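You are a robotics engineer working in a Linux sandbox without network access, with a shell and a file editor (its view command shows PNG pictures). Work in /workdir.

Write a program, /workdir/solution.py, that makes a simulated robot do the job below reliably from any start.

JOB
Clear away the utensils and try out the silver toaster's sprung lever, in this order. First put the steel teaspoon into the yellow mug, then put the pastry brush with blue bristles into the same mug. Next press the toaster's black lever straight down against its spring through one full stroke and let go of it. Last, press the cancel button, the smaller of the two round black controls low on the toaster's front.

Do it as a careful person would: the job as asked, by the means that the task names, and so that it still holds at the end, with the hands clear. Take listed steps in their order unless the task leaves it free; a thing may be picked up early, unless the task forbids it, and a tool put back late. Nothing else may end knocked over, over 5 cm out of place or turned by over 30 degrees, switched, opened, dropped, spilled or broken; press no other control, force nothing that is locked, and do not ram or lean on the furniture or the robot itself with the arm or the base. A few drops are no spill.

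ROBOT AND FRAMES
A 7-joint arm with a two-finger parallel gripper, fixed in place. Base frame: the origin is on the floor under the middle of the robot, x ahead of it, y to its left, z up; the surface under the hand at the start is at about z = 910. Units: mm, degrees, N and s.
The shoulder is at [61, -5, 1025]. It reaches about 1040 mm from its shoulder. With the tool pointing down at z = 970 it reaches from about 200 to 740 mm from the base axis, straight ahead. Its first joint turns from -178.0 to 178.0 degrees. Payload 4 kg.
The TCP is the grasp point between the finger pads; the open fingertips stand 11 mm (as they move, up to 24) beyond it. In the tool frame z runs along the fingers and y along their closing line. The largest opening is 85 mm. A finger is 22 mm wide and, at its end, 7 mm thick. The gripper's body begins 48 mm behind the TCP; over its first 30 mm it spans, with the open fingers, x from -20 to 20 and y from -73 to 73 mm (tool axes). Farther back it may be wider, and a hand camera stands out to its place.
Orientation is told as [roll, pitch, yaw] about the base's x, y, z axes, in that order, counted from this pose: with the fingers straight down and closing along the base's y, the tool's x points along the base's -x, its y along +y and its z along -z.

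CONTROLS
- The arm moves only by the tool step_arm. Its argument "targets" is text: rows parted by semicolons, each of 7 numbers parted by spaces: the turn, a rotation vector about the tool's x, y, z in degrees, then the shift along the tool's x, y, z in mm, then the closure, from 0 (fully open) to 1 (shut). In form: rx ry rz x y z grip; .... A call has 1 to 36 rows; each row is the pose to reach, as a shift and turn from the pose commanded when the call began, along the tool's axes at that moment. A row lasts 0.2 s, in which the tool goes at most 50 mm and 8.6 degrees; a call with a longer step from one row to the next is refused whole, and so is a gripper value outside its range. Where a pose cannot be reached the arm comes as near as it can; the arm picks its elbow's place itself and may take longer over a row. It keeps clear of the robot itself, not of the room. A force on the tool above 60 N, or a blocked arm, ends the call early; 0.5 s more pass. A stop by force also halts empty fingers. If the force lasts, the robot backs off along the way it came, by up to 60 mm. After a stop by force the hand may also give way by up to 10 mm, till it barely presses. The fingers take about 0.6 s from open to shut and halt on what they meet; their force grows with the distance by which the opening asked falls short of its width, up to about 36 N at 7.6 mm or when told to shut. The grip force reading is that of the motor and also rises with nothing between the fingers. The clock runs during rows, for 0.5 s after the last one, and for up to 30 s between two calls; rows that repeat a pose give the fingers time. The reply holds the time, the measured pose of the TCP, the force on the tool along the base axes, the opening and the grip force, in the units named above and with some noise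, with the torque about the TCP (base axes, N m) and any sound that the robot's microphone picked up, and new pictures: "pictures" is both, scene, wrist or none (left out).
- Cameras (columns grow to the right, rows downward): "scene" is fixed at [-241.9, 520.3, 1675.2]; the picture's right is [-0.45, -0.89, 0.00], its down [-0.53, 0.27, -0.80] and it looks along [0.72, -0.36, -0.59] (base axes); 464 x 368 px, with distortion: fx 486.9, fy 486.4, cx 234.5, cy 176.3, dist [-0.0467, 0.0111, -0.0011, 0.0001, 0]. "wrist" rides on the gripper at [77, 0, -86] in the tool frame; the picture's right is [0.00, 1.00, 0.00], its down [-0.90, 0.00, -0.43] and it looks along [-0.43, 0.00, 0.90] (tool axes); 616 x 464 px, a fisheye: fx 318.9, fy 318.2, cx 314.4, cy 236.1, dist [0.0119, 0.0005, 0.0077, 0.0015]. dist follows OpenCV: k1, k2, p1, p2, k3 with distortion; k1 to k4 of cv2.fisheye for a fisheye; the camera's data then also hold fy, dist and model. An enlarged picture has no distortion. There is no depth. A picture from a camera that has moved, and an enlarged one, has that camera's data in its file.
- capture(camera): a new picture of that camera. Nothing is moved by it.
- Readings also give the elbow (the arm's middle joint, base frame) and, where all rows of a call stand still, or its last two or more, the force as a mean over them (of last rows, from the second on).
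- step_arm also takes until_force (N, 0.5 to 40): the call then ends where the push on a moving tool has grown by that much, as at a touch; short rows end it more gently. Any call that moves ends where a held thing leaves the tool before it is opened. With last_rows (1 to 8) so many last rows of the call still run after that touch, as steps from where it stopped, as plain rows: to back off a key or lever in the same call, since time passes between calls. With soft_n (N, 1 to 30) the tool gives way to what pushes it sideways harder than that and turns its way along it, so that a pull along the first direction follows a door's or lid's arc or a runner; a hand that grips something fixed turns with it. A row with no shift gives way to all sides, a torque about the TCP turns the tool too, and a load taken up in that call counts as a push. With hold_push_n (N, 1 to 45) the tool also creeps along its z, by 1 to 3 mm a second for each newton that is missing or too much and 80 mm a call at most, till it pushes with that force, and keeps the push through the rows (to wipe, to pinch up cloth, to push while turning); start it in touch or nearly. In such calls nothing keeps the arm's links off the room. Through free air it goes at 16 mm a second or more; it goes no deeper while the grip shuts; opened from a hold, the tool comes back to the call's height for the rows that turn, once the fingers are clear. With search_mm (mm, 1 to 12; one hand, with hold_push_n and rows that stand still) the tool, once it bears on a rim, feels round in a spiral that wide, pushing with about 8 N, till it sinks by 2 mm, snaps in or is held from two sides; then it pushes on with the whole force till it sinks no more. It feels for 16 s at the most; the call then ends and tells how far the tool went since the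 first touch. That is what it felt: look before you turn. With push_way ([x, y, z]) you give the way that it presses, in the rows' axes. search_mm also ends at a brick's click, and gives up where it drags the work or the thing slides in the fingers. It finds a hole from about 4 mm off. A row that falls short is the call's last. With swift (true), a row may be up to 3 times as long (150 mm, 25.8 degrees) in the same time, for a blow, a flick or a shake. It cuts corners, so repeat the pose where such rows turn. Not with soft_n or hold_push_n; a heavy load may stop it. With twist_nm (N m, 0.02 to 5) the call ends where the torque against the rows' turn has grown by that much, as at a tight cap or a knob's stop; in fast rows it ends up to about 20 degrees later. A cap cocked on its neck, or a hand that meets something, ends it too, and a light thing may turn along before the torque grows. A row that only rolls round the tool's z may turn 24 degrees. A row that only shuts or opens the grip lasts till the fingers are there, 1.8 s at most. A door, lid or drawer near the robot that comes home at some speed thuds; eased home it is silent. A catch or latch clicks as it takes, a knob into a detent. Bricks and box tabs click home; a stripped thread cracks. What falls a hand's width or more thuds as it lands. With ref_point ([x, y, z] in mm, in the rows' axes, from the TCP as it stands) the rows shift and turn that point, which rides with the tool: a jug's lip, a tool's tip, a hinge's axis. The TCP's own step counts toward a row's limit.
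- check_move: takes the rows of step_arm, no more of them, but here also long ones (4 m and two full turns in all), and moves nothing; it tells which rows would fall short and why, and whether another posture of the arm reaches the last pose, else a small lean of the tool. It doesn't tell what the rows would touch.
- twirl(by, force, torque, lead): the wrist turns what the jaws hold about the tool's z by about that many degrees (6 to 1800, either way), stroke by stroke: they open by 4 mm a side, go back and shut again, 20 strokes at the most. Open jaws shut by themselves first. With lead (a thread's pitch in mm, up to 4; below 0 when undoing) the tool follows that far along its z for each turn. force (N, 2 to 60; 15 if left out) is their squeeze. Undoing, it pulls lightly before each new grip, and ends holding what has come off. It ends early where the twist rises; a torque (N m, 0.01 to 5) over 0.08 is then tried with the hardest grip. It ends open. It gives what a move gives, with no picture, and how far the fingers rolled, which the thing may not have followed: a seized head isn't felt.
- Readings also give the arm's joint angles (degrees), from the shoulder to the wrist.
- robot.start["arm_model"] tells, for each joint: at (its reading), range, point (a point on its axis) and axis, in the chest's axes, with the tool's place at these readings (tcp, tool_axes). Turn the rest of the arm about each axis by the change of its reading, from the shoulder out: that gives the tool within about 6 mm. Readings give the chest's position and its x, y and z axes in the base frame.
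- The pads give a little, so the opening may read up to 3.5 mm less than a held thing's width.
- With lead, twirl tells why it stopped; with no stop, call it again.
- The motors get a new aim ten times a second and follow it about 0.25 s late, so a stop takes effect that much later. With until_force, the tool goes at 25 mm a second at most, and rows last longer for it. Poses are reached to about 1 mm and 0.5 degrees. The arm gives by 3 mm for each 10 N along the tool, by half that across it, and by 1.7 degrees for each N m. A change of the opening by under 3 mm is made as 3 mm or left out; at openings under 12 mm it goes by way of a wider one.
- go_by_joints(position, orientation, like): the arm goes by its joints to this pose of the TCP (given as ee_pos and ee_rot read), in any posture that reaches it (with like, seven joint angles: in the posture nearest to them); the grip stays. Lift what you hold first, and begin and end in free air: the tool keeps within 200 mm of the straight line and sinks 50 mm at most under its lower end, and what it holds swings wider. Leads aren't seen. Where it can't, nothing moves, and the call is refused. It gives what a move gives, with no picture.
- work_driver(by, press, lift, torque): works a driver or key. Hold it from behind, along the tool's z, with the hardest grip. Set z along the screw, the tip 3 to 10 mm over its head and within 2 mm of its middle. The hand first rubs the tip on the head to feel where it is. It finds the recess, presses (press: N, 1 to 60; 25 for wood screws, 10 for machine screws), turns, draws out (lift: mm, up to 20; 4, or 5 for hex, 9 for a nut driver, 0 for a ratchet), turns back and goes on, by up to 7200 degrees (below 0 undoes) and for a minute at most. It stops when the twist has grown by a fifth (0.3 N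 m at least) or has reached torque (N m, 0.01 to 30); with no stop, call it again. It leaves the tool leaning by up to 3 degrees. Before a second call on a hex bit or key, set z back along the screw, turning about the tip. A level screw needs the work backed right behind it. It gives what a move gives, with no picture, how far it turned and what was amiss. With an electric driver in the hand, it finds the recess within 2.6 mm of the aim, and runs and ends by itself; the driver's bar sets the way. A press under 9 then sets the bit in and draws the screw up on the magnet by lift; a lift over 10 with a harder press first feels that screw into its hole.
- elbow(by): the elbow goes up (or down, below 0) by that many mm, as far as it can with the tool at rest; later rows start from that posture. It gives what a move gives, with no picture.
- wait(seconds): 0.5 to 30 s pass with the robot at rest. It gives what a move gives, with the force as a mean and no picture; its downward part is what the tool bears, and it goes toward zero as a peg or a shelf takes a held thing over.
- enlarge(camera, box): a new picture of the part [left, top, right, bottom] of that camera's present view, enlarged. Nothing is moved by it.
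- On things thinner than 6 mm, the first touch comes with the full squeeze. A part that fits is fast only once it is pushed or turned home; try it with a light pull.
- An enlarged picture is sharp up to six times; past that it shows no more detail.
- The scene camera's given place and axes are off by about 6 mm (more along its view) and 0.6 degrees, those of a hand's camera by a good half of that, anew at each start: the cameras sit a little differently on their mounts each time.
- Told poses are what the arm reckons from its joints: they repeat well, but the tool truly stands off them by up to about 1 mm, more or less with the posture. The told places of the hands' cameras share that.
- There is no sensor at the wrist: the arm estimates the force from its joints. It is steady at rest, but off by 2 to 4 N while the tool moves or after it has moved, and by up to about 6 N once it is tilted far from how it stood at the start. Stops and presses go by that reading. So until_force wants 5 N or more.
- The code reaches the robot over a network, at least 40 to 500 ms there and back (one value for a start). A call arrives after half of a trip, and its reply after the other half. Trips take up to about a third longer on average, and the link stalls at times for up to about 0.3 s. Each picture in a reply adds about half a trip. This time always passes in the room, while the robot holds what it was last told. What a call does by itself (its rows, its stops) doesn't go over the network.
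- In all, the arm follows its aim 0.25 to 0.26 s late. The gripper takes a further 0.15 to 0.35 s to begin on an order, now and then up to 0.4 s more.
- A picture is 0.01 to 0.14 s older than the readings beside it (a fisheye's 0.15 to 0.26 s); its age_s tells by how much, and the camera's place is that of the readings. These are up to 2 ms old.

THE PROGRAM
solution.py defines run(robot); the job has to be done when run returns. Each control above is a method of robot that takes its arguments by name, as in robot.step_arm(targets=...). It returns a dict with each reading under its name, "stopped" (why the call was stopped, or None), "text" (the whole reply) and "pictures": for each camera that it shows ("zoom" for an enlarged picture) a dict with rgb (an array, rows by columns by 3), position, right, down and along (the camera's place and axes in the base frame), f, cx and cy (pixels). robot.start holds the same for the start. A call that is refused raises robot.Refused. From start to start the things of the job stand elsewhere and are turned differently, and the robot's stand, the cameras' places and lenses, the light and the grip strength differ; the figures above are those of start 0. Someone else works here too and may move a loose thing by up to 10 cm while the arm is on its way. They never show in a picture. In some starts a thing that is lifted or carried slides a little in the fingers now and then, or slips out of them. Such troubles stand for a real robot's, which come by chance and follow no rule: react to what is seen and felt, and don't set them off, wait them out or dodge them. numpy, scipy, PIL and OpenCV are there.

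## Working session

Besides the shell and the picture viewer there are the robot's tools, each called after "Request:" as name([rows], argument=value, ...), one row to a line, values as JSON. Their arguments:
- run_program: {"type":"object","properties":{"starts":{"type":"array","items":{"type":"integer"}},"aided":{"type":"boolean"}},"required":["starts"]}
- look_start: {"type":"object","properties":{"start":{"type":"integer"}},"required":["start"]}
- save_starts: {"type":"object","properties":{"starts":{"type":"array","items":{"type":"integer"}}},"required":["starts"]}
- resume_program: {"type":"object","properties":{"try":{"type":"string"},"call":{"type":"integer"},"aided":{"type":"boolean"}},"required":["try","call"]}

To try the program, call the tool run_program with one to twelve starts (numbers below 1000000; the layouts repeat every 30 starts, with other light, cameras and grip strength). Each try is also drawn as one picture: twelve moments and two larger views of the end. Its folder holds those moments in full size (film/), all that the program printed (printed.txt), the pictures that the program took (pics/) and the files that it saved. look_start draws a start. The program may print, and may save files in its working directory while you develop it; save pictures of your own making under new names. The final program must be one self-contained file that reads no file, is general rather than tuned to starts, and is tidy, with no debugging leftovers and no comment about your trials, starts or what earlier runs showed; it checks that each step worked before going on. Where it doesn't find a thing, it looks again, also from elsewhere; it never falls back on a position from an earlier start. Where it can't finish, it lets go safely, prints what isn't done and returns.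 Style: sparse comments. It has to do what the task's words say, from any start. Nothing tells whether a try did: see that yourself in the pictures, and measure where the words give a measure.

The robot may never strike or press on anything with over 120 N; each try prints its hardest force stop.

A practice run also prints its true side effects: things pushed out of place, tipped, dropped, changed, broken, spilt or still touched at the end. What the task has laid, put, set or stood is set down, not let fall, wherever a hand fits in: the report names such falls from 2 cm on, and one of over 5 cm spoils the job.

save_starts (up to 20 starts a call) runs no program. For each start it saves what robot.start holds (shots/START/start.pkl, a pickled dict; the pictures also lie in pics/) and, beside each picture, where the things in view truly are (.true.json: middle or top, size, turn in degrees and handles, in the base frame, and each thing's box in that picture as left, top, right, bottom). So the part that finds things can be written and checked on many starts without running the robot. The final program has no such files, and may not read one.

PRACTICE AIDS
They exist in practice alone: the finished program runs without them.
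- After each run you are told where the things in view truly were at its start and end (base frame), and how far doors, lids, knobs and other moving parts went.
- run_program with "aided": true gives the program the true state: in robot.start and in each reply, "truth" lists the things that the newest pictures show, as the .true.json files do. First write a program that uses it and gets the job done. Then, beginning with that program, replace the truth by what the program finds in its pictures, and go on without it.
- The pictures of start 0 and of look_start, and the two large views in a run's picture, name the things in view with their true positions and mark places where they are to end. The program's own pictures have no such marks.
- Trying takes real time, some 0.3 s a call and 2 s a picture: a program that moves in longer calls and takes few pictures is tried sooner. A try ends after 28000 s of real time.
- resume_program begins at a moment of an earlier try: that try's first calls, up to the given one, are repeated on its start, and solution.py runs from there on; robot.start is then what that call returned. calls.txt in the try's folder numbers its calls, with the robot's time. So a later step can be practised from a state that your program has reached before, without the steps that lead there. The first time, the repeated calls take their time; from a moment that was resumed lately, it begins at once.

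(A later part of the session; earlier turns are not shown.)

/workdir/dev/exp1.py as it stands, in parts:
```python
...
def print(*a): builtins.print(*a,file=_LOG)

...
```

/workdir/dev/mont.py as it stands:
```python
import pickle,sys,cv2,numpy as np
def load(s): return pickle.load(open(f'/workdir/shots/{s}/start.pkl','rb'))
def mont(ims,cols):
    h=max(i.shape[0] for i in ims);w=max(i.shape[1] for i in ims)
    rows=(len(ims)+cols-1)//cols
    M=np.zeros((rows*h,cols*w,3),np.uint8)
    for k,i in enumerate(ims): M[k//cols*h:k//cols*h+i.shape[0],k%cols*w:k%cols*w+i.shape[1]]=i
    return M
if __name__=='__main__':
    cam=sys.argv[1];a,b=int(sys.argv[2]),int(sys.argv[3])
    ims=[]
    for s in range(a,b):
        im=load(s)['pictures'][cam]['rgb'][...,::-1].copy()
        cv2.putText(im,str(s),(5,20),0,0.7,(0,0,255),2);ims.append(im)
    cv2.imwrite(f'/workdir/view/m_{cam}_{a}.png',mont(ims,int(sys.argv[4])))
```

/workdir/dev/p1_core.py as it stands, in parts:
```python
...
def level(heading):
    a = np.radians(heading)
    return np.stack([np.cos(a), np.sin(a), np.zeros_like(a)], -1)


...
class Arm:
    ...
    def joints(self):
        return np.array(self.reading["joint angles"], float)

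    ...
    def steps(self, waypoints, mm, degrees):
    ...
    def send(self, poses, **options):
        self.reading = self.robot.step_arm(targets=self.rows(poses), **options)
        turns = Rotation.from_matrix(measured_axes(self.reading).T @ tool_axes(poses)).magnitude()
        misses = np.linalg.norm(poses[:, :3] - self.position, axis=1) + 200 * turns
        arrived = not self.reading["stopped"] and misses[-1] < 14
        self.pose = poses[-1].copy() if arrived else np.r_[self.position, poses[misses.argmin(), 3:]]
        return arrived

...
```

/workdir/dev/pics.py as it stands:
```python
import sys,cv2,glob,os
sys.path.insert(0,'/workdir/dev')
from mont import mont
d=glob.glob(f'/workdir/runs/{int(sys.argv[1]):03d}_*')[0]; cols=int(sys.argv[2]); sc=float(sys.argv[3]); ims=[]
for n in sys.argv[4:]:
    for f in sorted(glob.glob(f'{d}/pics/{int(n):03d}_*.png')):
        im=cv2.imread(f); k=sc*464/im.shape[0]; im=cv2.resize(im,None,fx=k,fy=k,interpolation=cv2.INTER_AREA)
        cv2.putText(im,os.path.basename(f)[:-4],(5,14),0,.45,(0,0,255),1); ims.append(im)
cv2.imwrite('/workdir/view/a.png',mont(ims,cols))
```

```bash
cd /workdir && ls runs/007_start1/pics | grep png | head -60; cat runs/007_start1/log.txt; sed -i 's#d=glob.glob(f./workdir/runs/{int(sys.argv\[1\]):03d}_\*.)\[0\]#d=glob.glob(f"/workdir/runs/{sys.argv[1]}*")[0]#' dev/pics.py; cat dev/pics.py; python dev/pics.py 007_start1 3 1.0 1 2 3 4 5 6
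```

```text
000_scene.png
000_wrist.png
003_wrist.png
005_wrist.png
008_wrist.png
010_wrist.png
013_wrist.png
015_wrist.png
017_scene.png
021_wrist.png
022_zoom.png
024_wrist.png
030_wrist.png
037_wrist.png
038_zoom.png
043_wrist.png
047_wrist.png
049_scene.png
080_wrist.png
093_wrist.png
098_wrist.png
102_wrist.png
104_wrist.png
surveyed t=19.5 [380.6, -185.7, 1240.8] pose=[-30.   2.   0.] F=[ 1.6 -1.   1.5] w=85.1 gf=0.1 q=[-16   9  19  61  -4 109   4] stop= 
hover t=28.3 [413.5, 425.2, 1027.2] pose=[33. 25.  0.] F=[ 3.  -0.2  2.6] w=32.0 gf=0.0 q=[ 25  25 -45  91  38  53 -50] stop=  | c=[450.0, 449.0, 917.0] yaw=33.0 tilt=0 z=[910.0, 924.0] tool c=[ -7.  -0. 118.] h=[-24.   0. 110.]
low t=31.4 [411.5, 423.3, 943.7] pose=[33. 25.  0.] F=[ 2.5 -0.6  2.7] w=32.0 gf=0.0 q=[ 28  30 -40 101  48  42 -60] stop=  | c=[450.0, 449.0, 917.0] yaw=33.0 tilt=0 z=[910.0, 924.0] tool c=[31. -0. 44.] h=[13.  0. 36.]
touch True dz=-1.1 t=35.2 [411.8, 423.3, 936.3] pose=[33. 25.  0.] F=[ 2.2 -0.7  2.3] w=32.0 gf=0.1 q=[ 29  30 -38 101  49  41 -62] stop=stopped in row 12: the force on the tool changed by as much   | c=[450.0, 449.0, 917.0] yaw=33.0 tilt=0 z=[910.0, 924.0] tool c=[34. -1. 37.] h=[16. -0. 29.]
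at t=36.3 [412.5, 424.9, 937.0] pose=[33. 25.  0.] F=[ 2.5 -0.6  1.4] w=32.0 gf=0.0 q=[ 29  30 -38 101  48  41 -61] stop= 
shut t=38.0 [412.5, 424.8, 937.3] pose=[33. 25.  0.] F=[ 2.27 -0.4   1.22] w=8.8 gf=23.0 q=[ 29  30 -39 101  48  41 -61] stop=  | c=[450.0, 449.0, 917.0] yaw=33.0 tilt=1 z=[910.0, 924.0] tool c=[32.  0. 37.] h=[14.  1. 29.]
lifted t=39.9 [411.0, 424.7, 987.7] pose=[33. 25.  0.] F=[ 3.3 -1.   0.4] w=8.8 gf=23.1 q=[ 27  27 -42  96  42  48 -54] stop=  | c=[448.0, 449.0, 967.0] yaw=33.0 tilt=0 z=[960.0, 974.0] tool c=[31. -0. 37.] h=[14.  0. 29.]
over t=52.2 [432.2, -176.4, 1156.5] pose=[195. -58.   0.] F=[ 2.3 -1.   0.6] w=8.8 gf=23.0 q=[ -85   83 -155  115   76   90  154] stop=  | c=[446.0, -173.0, 1109.0] yaw=-165.0 tilt=83 z=[1038.0, 1179.0] tool c=[33. -0. 37.] h=[15. -0. 30.]
mid False t=56.6 [431.8, -176.9, 1107.1] pose=[195. -58.   0.] F=[ 3.5 -1.8  0.7] w=8.8 gf=22.3 q=[ -86   89 -152  121   79   89  154] stop=  | c=[445.0, -173.0, 1059.0] yaw=-164.0 tilt=83 z=[989.0, 1129.0] tool c=[33.  0. 37.] h=[16.  1. 30.]
near False t=60.9 [450.2, -171.3, 1044.4] pose=[195. -50.   0.] F=[ 3.9 -1.4  1.6] w=8.8 gf=22.6 q=[ -83   91 -145  123   83   91  152] stop=  | c=[458.0, -169.0, 995.0] yaw=-164.0 tilt=75 z=[926.0, 1064.0] tool c=[33.  0. 38.] h=[15. -0. 30.]
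down True dz=-1.7 t=64.1 [451.2, -171.9, 1032.8] pose=[195. -50.   0.] F=[ 3.2 -1.   2.5] w=8.8 gf=23.3 q=[ -83   92 -144  124   84   91  152] stop=stopped in row 10: the force on the tool changed by as much   | c=[458.0, -170.0, 984.0] yaw=-164.0 tilt=74 z=[915.0, 1053.0] tool c=[33.  0. 37.] h=[16.  1. 29.]
open t=66.3 [450.8, -171.8, 1032.9] pose=[195. -50.   0.] F=[ 2.65 -1.15  1.51] w=31.7 gf=0.1 q=[ -83   92 -144  124   84   91  152] stop=  | c=[462.0, -168.0, 982.0] yaw=-165.0 tilt=69 z=[914.0, 1050.0] tool c=[31.  0. 42.] h=[13.  1. 36.]
away t=68.2 [405.9, -183.0, 1089.0] pose=[195. -50.   0.] F=[ 4.1 -1.3  0.4] w=31.7 gf=0.0 q=[ -88   86 -151  120   74   93  154] stop=  | c=[462.0, -168.0, 982.0] yaw=-165.0 tilt=69 z=[914.0, 1050.0] tool c=[ 45.   0. 113.] h=[ 26.   0. 107.]
mug {'name': 'mug', 'centre': [432.0, -157.0, 957.0], 'size': [116.0, 78.0, 95.0], 'yaw': 114.0, 'tilt': 0, 'foot_top_z': [910.0, 1005.0], 'handles': [[410.0, -108.0, 965.0]]}
FAIL no clear way there
lever t=91.7 [439.3, 249.9, 1135.8] pose=[180. -30.   0.] F=[ 3.3 -1.8  0.8] w=0.0 gf=17.0 q=[-16  23 -90  93  53  81 102] stop= 
lever 0 -0.0 t=94.3 [439.4, 249.6, 1106.4] pose=[180. -30.   0.] F=[ 1.7 -0.5  0.9] w=0.0 gf=17.7 q=[-15  24 -88  97  54  77  98] stop= 
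lever 10 1.4 t=95.9 [439.0, 250.2, 1097.2] pose=[180. -30.   0.] F=[0.6 0.  2.1] w=0.0 gf=13.4 q=[-15  24 -88  99  55  76  97] stop= 
lever 30 22.6 t=97.7 [439.1, 250.2, 1076.2] pose=[180. -30.   0.] F=[ 3.7 -1.2  3.9] w=0.0 gf=13.1 q=[-14  25 -86 102  56  73  94] stop= 
lever 50 42.2 t=99.5 [439.4, 249.7, 1056.6] pose=[180. -30.   0.] F=[ 0.7 -1.3  5. ] w=0.0 gf=13.5 q=[-12  26 -84 104  58  71  92] stop= 
lever 65 58.5 t=101.2 [439.7, 250.0, 1040.6] pose=[180. -30.   0.] F=[ 0.4 -1.8  3.5] w=0.0 gf=12.8 q=[-11  27 -83 106  60  70  89] stop= 
lever 72 75.4 t=102.5 [439.6, 249.7, 1034.0] pose=[180. -30.   0.] F=[ 3.1 -1.3  2. ] w=0.0 gf=17.2 q=[-11  27 -82 107  61  69  88] stop= 
lever 76 75.4 t=103.6 [440.0, 250.0, 1029.7] pose=[180. -30.   0.] F=[ 2.6 -1.   1.9] w=0.0 gf=17.5 q=[-10  28 -82 108  61  69  88] stop= 
lever 79 75.4 t=104.7 [439.7, 250.9, 1027.9] pose=[180. -30.   0.] F=[ 2.8 -1.8  1.1] w=0.0 gf=18.0 q=[-10  28 -81 108  61  68  87] stop= 
up 75.4 t=107.7 [438.8, 249.7, 1135.8] pose=[180. -30.   0.] F=[ 3.3 -1.  -0.3] w=0.0 gf=17.9 q=[-16  23 -90  92  52  81 102] stop= 
button 75.4 t=118.3 [387.2, 280.2, 968.6] pose=[ 0. 56.  0.] F=[ 3.1 -2.3  0.2] w=0.0 gf=17.1 q=[  72   20   -5  132   85   56 -147] stop= 
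press True -0.0 1.4 [0.0446508  0.5        0.29378312] t=124.2 [439.0, 280.5, 952.6] pose=[ 0. 56.  0.] F=[ 1.2 -2.3  0.7] w=0.0 gf=13.2 q=[  64   24   -2  131   95   50 -149] stop=stopped in row 16: the force on the tool changed by as much  
end -0.0 t=126.4 [387.6, 280.0, 969.5] pose=[ 0. 56.  0.] F=[ 4.2 -1.2  0.5] w=0.0 gf=17.4 q=[  71   20   -6  133   86   56 -147] stop= 
import sys,cv2,glob,os
sys.path.insert(0,'/workdir/dev')
from mont import mont
d=glob.glob(f"/workdir/runs/{sys.argv[1]}*")[0]; cols=int(sys.argv[2]); sc=float(sys.argv[3]); ims=[]
for n in sys.argv[4:]:
    for f in sorted(glob.glob(f'{d}/pics/{int(n):03d}_*.png')):
        im=cv2.imread(f); k=sc*464/im.shape[0]; im=cv2.resize(im,None,fx=k,fy=k,interpolation=cv2.INTER_AREA)
        cv2.putText(im,os.path.basename(f)[:-4],(5,14),0,.45,(0,0,255),1); ims.append(im)
cv2.imwrite('/workdir/view/a.png',mont(ims,cols))
```

```bash
cd /workdir && python dev/pics.py 007_start1 3 1.0 3 5 8 10 13 15
```

```text
(no output)
```

View /workdir/view/a.png

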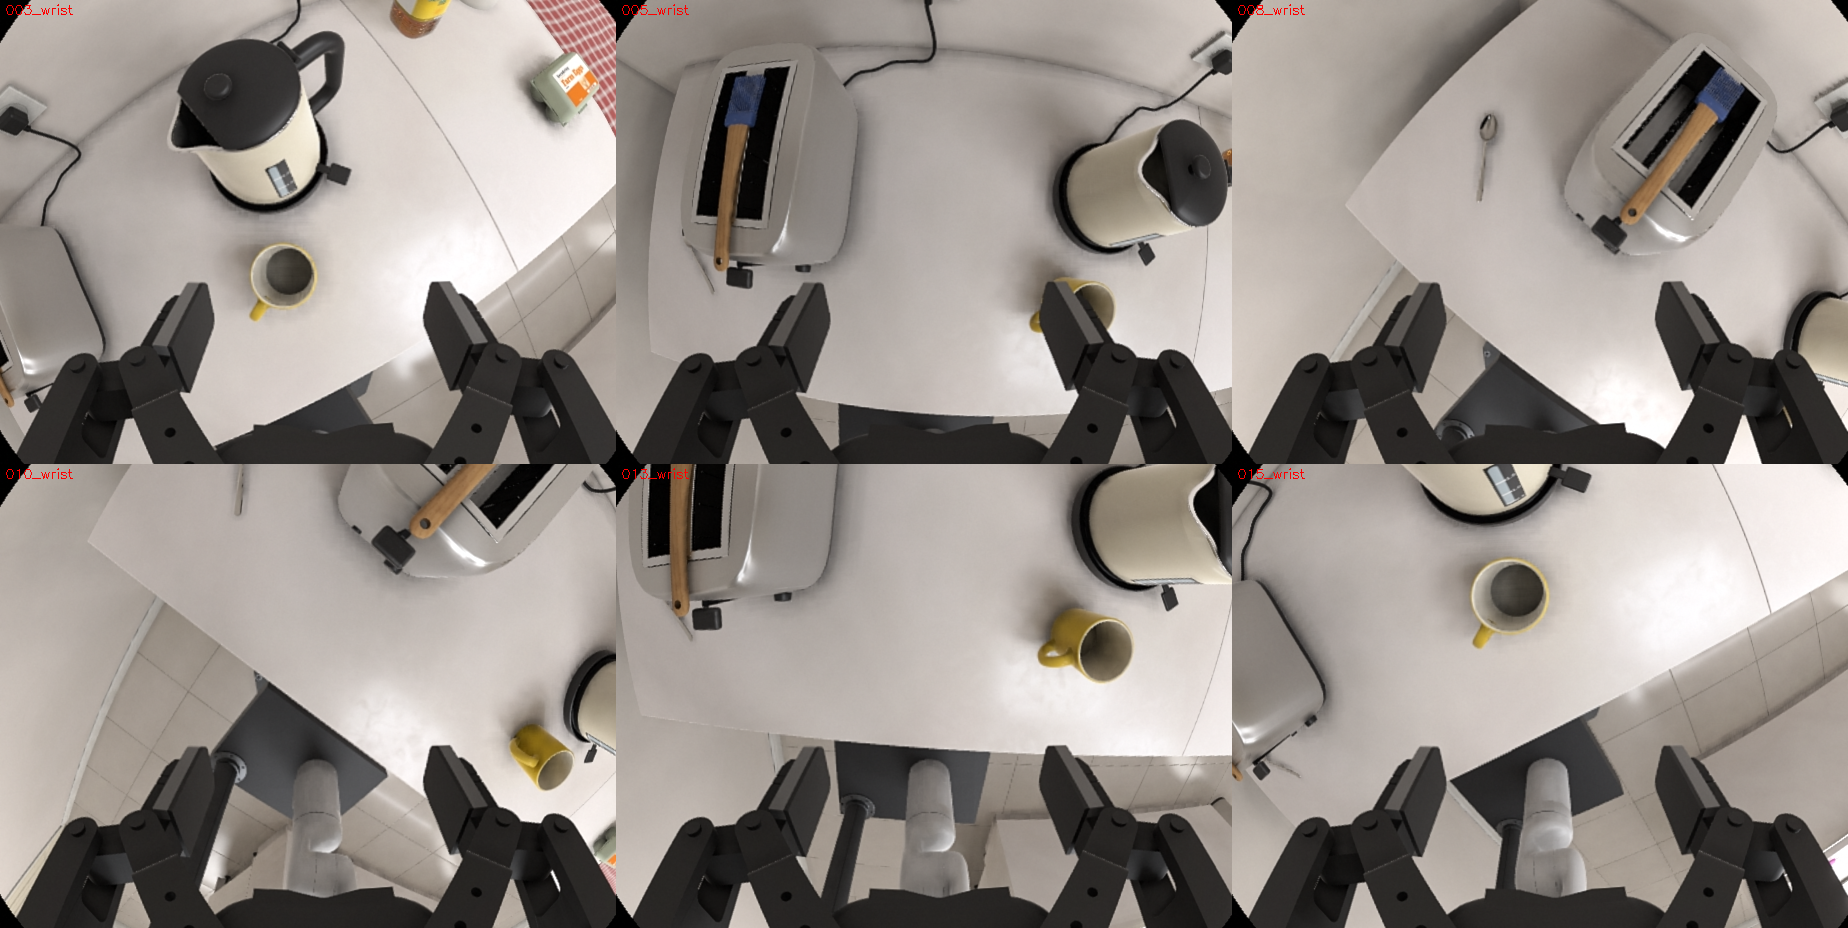

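```bash
cd /workdir && grep -h -E "^(hover|over|lever t|button) " runs/007_start*/log.txt runs/006*/log.txt | sed -E 's/F=.*q=/q=/; s/stop=.*//' ; python - <<'E'
import pickle
s=pickle.load(open('/workdir/shots/0/start.pkl','rb'))
print(s['arm_model']['range']); print([k for k in s]); print({k:v for k,v in s['pictures']['wrist'].items() if k!='rgb'})
E
```

```text
hover t=28.3 [413.5, 425.2, 1027.2] pose=[33. 25.  0.] q=[ 25  25 -45  91  38  53 -50] 
over t=52.2 [432.2, -176.4, 1156.5] pose=[195. -58.   0.] q=[ -85   83 -155  115   76   90  154] 
button 75.4 t=118.3 [387.2, 280.2, 968.6] pose=[ 0. 56.  0.] q=[  72   20   -5  132   85   56 -147] 
hover t=30.3 [354.6, 478.9, 1026.6] pose=[-361.   25.    0.] q=[106  71 118  78 -66  96 -17] 
hover t=45.9 [358.0, 477.3, 1026.3] pose=[-361.   25.    0.] q=[106  71 117  78 -66  95 -17] 
over t=72.9 [637.1, 58.7, 1157.9] pose=[-180.  -58.    0.] q=[ 68   6  63 110  10  10 164] 
button 75.4 t=128.8 [389.3, 280.3, 975.8] pose=[-180.  -48.    0.] q=[ 69  14  -2 128  73  47  52] 
hover t=29.7 [523.1, 91.0, 1027.8] pose=[-39.  25.   0.] q=[  5  17 -26  97  36  62 -84] 
over t=54.0 [405.2, -73.9, 1157.0] pose=[105. -58.   0.] q=[ -6   9 -45 106  57  97  58] 
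hover t=81.4 [591.7, -237.1, 1218.0] pose=[-45.  25.   0.] q=[-24  23 -12  52  17  84 -29] 
over t=100.8 [402.8, -68.1, 1177.6] pose=[105. -58.   0.] q=[-10   8 -50 103  57 101  60] 
button 75.4 t=147.6 [526.0, -106.3, 982.0] pose=[105. -40.   0.] q=[-11  28 -33 102  59  72  57] 
hover t=28.5 [203.0, 407.4, 1025.7] pose=[-73.  18.   0.] q=[  79   29    4   74    8   92 -150] 
hover t=39.6 [198.8, 407.5, 1026.3] pose=[-72.  25.   0.] q=[  82   34    5   69   10   99 -150] 
over t=57.9 [368.1, -87.0, 1157.9] pose=[105. -58.   0.] q=[ 39   0   4 113  53  93  60] 
hover t=77.5 [488.5, 300.2, 1215.6] pose=[ 0. 25.  0.] q=[ 57  16  18  62  11  83 -40] 
over t=92.3 [367.7, -82.3, 1177.5] pose=[105. -58.   0.] q=[ 51  -1  16 110  53  96  62] 
button 75.4 t=124.0 [340.7, 331.0, 976.0] pose=[180. -48.   0.] q=[ 74  19  -9 121  67  57  50] 
hover t=35.2 [485.0, 251.3, 1218.5] pose=[-360.   25.    0.] q=[ 24  12 -22  67  22  84 -44] 
over t=56.9 [471.2, 41.1, 1177.4] pose=[-210.  -58.    0.] q=[ 33  -6  -9 115  62  64  82] 
button 75.4 t=106.2 [341.8, 280.2, 975.4] pose=[-180.  -48.    0.] q=[ 69  14 -12 130  70  55  47] 
[[-175.0, 175.0], [-126.0, 126.0], [-175.0, 175.0], [2.0, 145.0], [-175.0, 175.0], [-117.0, 117.0], [-175.0, 175.0]]
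['stopped', 'text', 't', 'ee_pos', 'ee_rot', 'contact_force', 'torque', 'grip_width', 'grip_force', 'joint angles', 'elbow', 'chest position', 'chest axes', 'pictures', 'arm_model']
{'position': array([ 290.7,  -79.7, 1319.5]), 'right': array([ 0.0021,  1.    , -0.001 ]), 'down': array([ 0.9034, -0.0015,  0.4287]), 'along': array([ 0.4287, -0.0018, -0.9034]), 'f': 318.9, 'cx': 314.4, 'cy': 236.1, 'fy': 318.2, 'dist': array([0.0119, 0.0005, 0.0077, 0.0015]), 'model': 'fisheye', 'age_s': 0.249}grep: runs/006*/log.txt: No such file or directory
```

```bash
cd /workdir && cut -c1-200 runs/007_start2/calls.txt | sed -n 12,30p; cut -c1-170 runs/007_start2/log.txt | head -8; ls runs/007_start2
```

```text
12 21.5 s step_arm
13 21.8 s capture
14 23.5 s step_arm
15 23.8 s capture
16 24.5 s check_move
17 30.3 s step_arm
18 30.6 s capture
19 31.0 s enlarge
20 33.1 s step_arm
21 33.4 s capture
22 37.0 s step_arm
23 38.0 s step_arm
24 39.6 s step_arm
25 40.8 s step_arm
26 41.1 s capture
27 41.5 s capture
28 43.2 s step_arm
29 43.5 s capture
30 44.1 s check_move
surveyed t=21.5 [381.2, -184.8, 1240.8] pose=[-390.    2.    0.] F=[-0.9  2.2  0. ] w=85.2 gf=0.0 q=[ 24  20  89  62 -23 114  24] stop= 
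hover t=30.3 [354.6, 478.9, 1026.6] pose=[-361.   25.    0.] F=[-1.7 -0.1 -0.2] w=32.5 gf=0.1 q=[106  71 118  78 -66  96 -17] stop=  | c=[402.0, 478.0, 917.0] yaw=-1.0 ti
low t=33.1 [356.3, 478.4, 944.0] pose=[-361.   25.    0.] F=[ 1.1  2.7 -0.3] w=32.5 gf=0.1 q=[108  79 114  87 -72  90 -16] stop=  | c=[402.0, 478.0, 917.0] yaw=-1.0 tilt=
touch True dz=-2.1 t=37.0 [356.7, 478.2, 935.3] pose=[-361.   25.    0.] F=[-0.1  1.8  0.7] w=32.5 gf=0.6 q=[108  79 113  87 -72  89 -16] stop=stopped in row 13: the forc
at t=38.0 [356.7, 479.4, 937.4] pose=[-361.   25.    0.] F=[-0.5  2.1 -1.1] w=32.5 gf=0.1 q=[108  79 113  87 -72  89 -16] stop= 
shut t=39.6 [356.5, 479.5, 938.6] pose=[-361.   25.    0.] F=[-1.45  2.56  1.7 ] w=0.0 gf=20.9 q=[108  79 113  87 -72  89 -16] stop=  | c=[403.0, 478.0, 917.0] yaw=-1.0 t
INTERRUPTED stopped in row 3: the held thing left the tool; the commanded pose is now the measured one
int t=40.8 [356.4, 479.4, 957.7] pose=[-361.   25.    0.] F=[-1.1  2.4 -2.3] w=0.0 gf=22.9 q=[108  77 114  85 -70  90 -16] stop=stopped in row 3: the held thing left the 
calls.txt
film
film.png
log.txt
pics
printed.txt
solution.py
```

```bash
cd /workdir && cat > dev/exp2.py <<'E'

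import builtins, pickle
_LOG=open('log.txt','w',buffering=1)
def print(*a): builtins.print(*a,file=_LOG)
def run(robot):
    arm = Arm(robot); rec=[]
    def say(tag):
        r=arm.reading; print(tag, r['t'], np.round(arm.pose).astype(int), 'q',np.round(arm.joints).astype(int),'el',np.round(r['elbow']).astype(int), r['stopped'])
    def go(pose):
        poses=arm.steps([np.array(pose,float)],35,6.5)
        for part in np.array_split(poses,int(np.ceil(len(poses)/6))):
            q=arm.joints; arm.send(part); rec.append((q,part,arm.joints))
        say('at')
    def up():
        r=robot.elbow(by=300); arm.reading=r; say('up'); print('   ',r['text'][:150].replace('\n',' | '))
    base=360*round((arm.pose[3]-arm.joints[6])/360)
    first=True
    for az, tilt, rad, z in ((-55,22,500,1250),(-20,22,500,1250),(15,22,500,1250),(48,22,500,1250),(48,4,380,1225),(15,4,380,1225),(-20,4,380,1225),(-55,4,380,1225)):
        pose = np.r_[level(az)[:2] * rad + [60, 0], z, az+base, tilt, 0]
        go(pose)
        if first: up(); first=False
        robot.capture(camera='wrist')
    up()
    go([350,0,1180,base,25,0]); go([350,0,1180,base+175,25,0]); up(); go([350,0,1180,base+205,25,0]); up()
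    go([350,0,1180,base+90,25,0]); up(); go([350,0,1180,base+90,-55,0]); up(); go([400,0,1180,base+140,-55,0]); up()
    go([400,0,1180,base+170,-55,0]); up(); go([350,0,1180,base,10,0]); up()
    go([350,0,1180,base-90,-55,0]); up();go([350,0,1180,base-50,-55,0]); up()
    pickle.dump(rec,open('rec.pkl','wb'))
E
cat dev/p1_core.py dev/exp2.py > solution.py
```

```text
(no output)
```

Request:
run_program(starts=[0,5], aided=true)

```text
start 0: the program crashed; ended at 57 s after 37 calls; force stops 0; side effects: none; picture: runs/008_start0/film.png
truly, at the start (base frame, mm): teaspoon middle [446.0, 427.0, 917.0], turned 135.0 degrees; mug middle [339.0, -28.0, 957.0], turned -1.0 degrees; pastry brush middle [570.0, 250.0, 1105.0], turned 0.0 degrees; toaster lever middle [571.0, 250.0, 1036.0], slid to -0.0 (shut 0.0, open 76.0); toaster cancel button middle [465.0, 280.0, 948.0], slid to -0.0 (shut 0.0, open 2.0); kettle lid middle [608.0, -236.0, 1125.0], turned to -0.0 degrees (shut 0.0, open 82.0); kettle middle [612.0, -263.0, 1024.0], turned -80.0 degrees; kettle switch middle [521.0, -304.0, 948.0], turned to 0.0 degrees (shut 0.0, open 14.0); kettle base middle [607.0, -232.0, 921.0], turned -80.0 degrees; toaster browning dial middle [462.0, 220.0, 948.0], turned to 100.0 degrees (shut 0.0, open 250.0)
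truly, at the end (base frame, mm): teaspoon middle [446.0, 427.0, 917.0], turned 135.0 degrees; mug middle [339.0, -28.0, 957.0], turned -1.0 degrees; pastry brush middle [570.0, 250.0, 1105.0], turned 0.0 degrees; toaster lever middle [571.0, 250.0, 1036.0], slid to -0.0 (shut 0.0, open 76.0); toaster cancel button middle [465.0, 280.0, 948.0], slid to -0.0 (shut 0.0, open 2.0); toaster browning dial middle [462.0, 220.0, 948.0], turned to 100.0 degrees (shut 0.0, open 250.0); kettle lid middle [608.0, -236.0, 1125.0], turned to -0.0 degrees (shut 0.0, open 82.0); toaster middle [602.0, 250.0, 1005.0], turned -90.0 degrees; kettle middle [612.0, -263.0, 1024.0], turned -80.0 degrees; kettle switch middle [521.0, -304.0, 948.0], turned to 0.0 degrees (shut 0.0, open 14.0); kettle base middle [607.0, -232.0, 921.0], turned -80.0 degrees
truly, parts that move: toaster lever slides from 0 (shut) to 76 (open) mm: -0 at the start, -0 to -0 on the way, -0 at the end; toaster cancel button slides from 0 (shut) to 2 (open) mm: -0 at the start, -0 to -0 on the way, -0 at the end; kettle lid turns from 0 (shut) to 82 (open) degrees: -0 at the start, -0 to -0 on the way, -0 at the end; kettle switch turns from 0 (shut) to 14 (open) degrees: 0 at the start, 0 to 0 on the way, 0 at the end; toaster browning dial turns from 0 (shut) to 250 (open) degrees: 100 at the start, 100 to 100 on the way, 100 at the end
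Traceback (most recent call last):
  File "solution.py", line 539, in run
    go([350,0,1180,base,25,0]); go([350,0,1180,base+175,25,0]); up(); go([350,0,1180,base+205,25,0]); up()
                                                                      ~~^^^^^^^^^^^^^^^^^^^^^^^^^^^^
  File "solution.py", line 527, in go
    q=arm.joints; arm.send(part); rec.append((q,part,arm.joints))
                  ~~~~~~~~^^^^^^
  File "solution.py", line 369, in send
    self.reading = self.robot.step_arm(targets=self.rows(poses), **options)
                   ~~~~~~~~~~~~~~~~~~~^^^^^^^^^^^^^^^^^^^^^^^^^^^^^^^^^^^^^
Refused: row 1 steps farther than a row can; nothing moved

start 5: the program crashed; ended at 53 s after 40 calls; force stops 0; side effects: none; picture: runs/008_start5/film.png
truly, at the start (base frame, mm): teaspoon middle [492.0, 604.0, 917.0], turned 16.0 degrees; mug middle [239.0, 159.0, 957.0], turned 170.0 degrees; pastry brush middle [520.0, 300.0, 1105.0], turned 0.0 degrees; toaster lever middle [521.0, 300.0, 1036.0], slid to -0.0 (shut 0.0, open 76.0); toaster cancel button middle [415.0, 330.0, 948.0], slid to -0.0 (shut 0.0, open 2.0); toaster browning dial middle [412.0, 270.0, 948.0], turned to 100.0 degrees (shut 0.0, open 250.0); toaster middle [552.0, 300.0, 1005.0], turned -90.0 degrees
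truly, at the end (base frame, mm): teaspoon middle [492.0, 604.0, 917.0], turned 16.0 degrees; mug middle [239.0, 159.0, 957.0], turned 170.0 degrees; pastry brush middle [520.0, 300.0, 1105.0], turned 0.0 degrees; toaster lever middle [521.0, 300.0, 1036.0], slid to -0.0 (shut 0.0, open 76.0); toaster cancel button middle [415.0, 330.0, 948.0], slid to -0.0 (shut 0.0, open 2.0); kettle lid middle [558.0, -186.0, 1125.0], turned to -0.0 degrees (shut 0.0, open 82.0); kettle middle [562.0, -213.0, 1024.0], turned -80.0 degrees; toaster browning dial middle [412.0, 270.0, 948.0], turned to 100.0 degrees (shut 0.0, open 250.0); kettle switch middle [471.0, -254.0, 948.0], turned to 0.0 degrees (shut 0.0, open 14.0); kettle base middle [557.0, -182.0, 921.0], turned -80.0 degrees; toaster middle [552.0, 300.0, 1005.0], turned -90.0 degrees
truly, parts that move: toaster lever slides from 0 (shut) to 76 (open) mm: -0 at the start, -0 to -0 on the way, -0 at the end; toaster cancel button slides from 0 (shut) to 2 (open) mm: -0 at the start, -0 to -0 on the way, -0 at the end; toaster browning dial turns from 0 (shut) to 250 (open) degrees: 100 at the start, 100 to 100 on the way, 100 at the end; kettle lid turns from 0 (shut) to 82 (open) degrees: -0 at the start, -0 to -0 on the way, -0 at the end; kettle switch turns from 0 (shut) to 14 (open) degrees: 0 at the start, 0 to 0 on the way, 0 at the end; egg box lid turns from 0 (shut) to 150 (open) degrees: -0 at the start, -0 to -0 on the way, -0 at the end
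Traceback (most recent call last):
  File "solution.py", line 539, in run
    go([350,0,1180,base,25,0]); go([350,0,1180,base+175,25,0]); up(); go([350,0,1180,base+205,25,0]); up()
                                                                      ~~^^^^^^^^^^^^^^^^^^^^^^^^^^^^
  File "solution.py", line 527, in go
    q=arm.joints; arm.send(part); rec.append((q,part,arm.joints))
                  ~~~~~~~~^^^^^^
  File "solution.py", line 369, in send
    self.reading = self.robot.step_arm(targets=self.rows(poses), **options)
                   ~~~~~~~~~~~~~~~~~~~^^^^^^^^^^^^^^^^^^^^^^^^^^^^^^^^^^^^^
Refused: row 1 steps farther than a row can; nothing moved
```

```bash
cd /workdir && cut -c1-190 runs/008_start0/log.txt; echo; grep -v '^   ' runs/008_start5/log.txt | cut -c1-150
```

```text
at 7.7 [ 347 -410 1250  305   22    0] q [-35  12  29  60  -9  87   6] el [ 130  -56 1436] None
up 8.8 [ 347 -410 1250  305   22    0] q [-34  12  29  61  -9  87   6] el [ 130  -56 1436] None
    t: 8.8 | ee_pos: [346.6, -408.9, 1250.8] | ee_rot: [-0.3, 22.2, 124.7] | contact_force: [-1.4, 0.2, -2.2] | torque: [-0.04, -0.14, 0.01] | grip_width: 85.1 | grip
at 13.6 [ 530 -171 1250  340   22    0] q [-11  12  13  59  -4  87   3] el [ 145  -22 1436] None
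at 17.7 [ 543  129 1250  375   22    0] q [12 12 -3 59  1 87  0] el [ 146   13 1437] None
at 22.4 [ 395  372 1250  408   22    0] q [ 36  13 -18  59   6  87  -4] el [ 139   49 1435] None
at 25.4 [ 314  282 1225  408    4    0] q [ 33   9 -18  65   3 103  -2] el [ 114   29 1441] None
at 29.2 [ 427   98 1225  375    4    0] q [ 12   8  -3  65   0 103   0] el [ 116    7 1442] None
at 33.0 [ 417 -130 1225  340    4    0] q [ -9   8  14  66  -2 103   2] el [ 116  -15 1442] None
at 36.8 [ 278 -311 1225  305    4    0] q [-30   8  31  66  -5 103   5] el [ 110  -37 1441] None
up 38.4 [ 278 -311 1225  305    4    0] q [-30   8  31  66  -5 103   5] el [ 110  -37 1441] None
    t: 38.4 | ee_pos: [278.4, -310.7, 1224.7] | ee_rot: [-0.1, 3.9, 125.1] | contact_force: [0.1, 0.5, 0.3] | torque: [0.02, 0.09, -0.08] | grip_width: 85.1 | grip_fo
at 42.9 [ 350    0 1180  360   25    0] q [ -2 -21   0 103  -1  73   1] el [ -91   -2 1417] None
at 54.1 [ 350    0 1180  516   25    0] q [-42  20 -54  70   2 118 144] el [ 159 -101 1421] None
up 55.6 [ 350    0 1180  516   25    0] q [-37  18 -43  71  -1 118 148] el [ 156  -80 1427] None
    t: 55.6 | ee_pos: [349.6, 0.0, 1180.3] | ee_rot: [0.2, 24.8, -24.2] | contact_force: [-1.0, -1.4, 0.0] | torque: [0.35, -0.17, -0.13] | grip_width: 85.1 | grip_fo

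at 12.3 [ 347 -410 1250 -415   22    0] q [-12  17  67  61 -23  90  16] el [ 185  -37 1425] None
up 13.6 [ 347 -410 1250 -415   22    0] q [-18  15  55  61 -18  88  12] el [ 164  -42 1430] None
at 17.0 [ 530 -171 1250 -380   22    0] q [  7  13  40  60 -12  88   8] el [ 160    5 1434] None
at 21.0 [ 543  129 1250 -345   22    0] q [33 12 25 61 -7 86  5] el [ 137   43 1436] None
at 24.2 [ 395  372 1250 -312   22    0] q [54 12  8 60 -2 87  1] el [ 116   67 1436] None
at 26.6 [ 314  282 1225 -312    4    0] q [ 53   8   7  65  -1 103   1] el [  99   43 1442] None
at 30.2 [ 427   98 1225 -345    4    0] q [ 35   8  26  65  -5 104   5] el [ 115   31 1441] None
at 33.8 [ 417 -130 1225 -380    4    0] q [ 12   9  41  66  -7 104   7] el [ 128    7 1440] None
at 36.7 [ 278 -311 1225 -415    4    0] q [-10  10  59  66 -10 104  11] el [ 139  -23 1438] None
up 37.8 [ 278 -311 1225 -415    4    0] q [-10  10  59  66 -10 104  11] el [ 138  -22 1438] None
at 41.8 [ 350    0 1180 -360   25    0] q [ 23 -22  12 103   9  74 -11] el [ -84  -66 1415] None
at 50.8 [ 348    0 1179 -204   25    0] q [128 -21 115  74   5 117 145] el [ 158 -104 1421] None
up 52.0 [ 348    0 1179 -204   25    0] q [131 -18 122  73   3 117 149] el [ 155  -87 1426] None
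```

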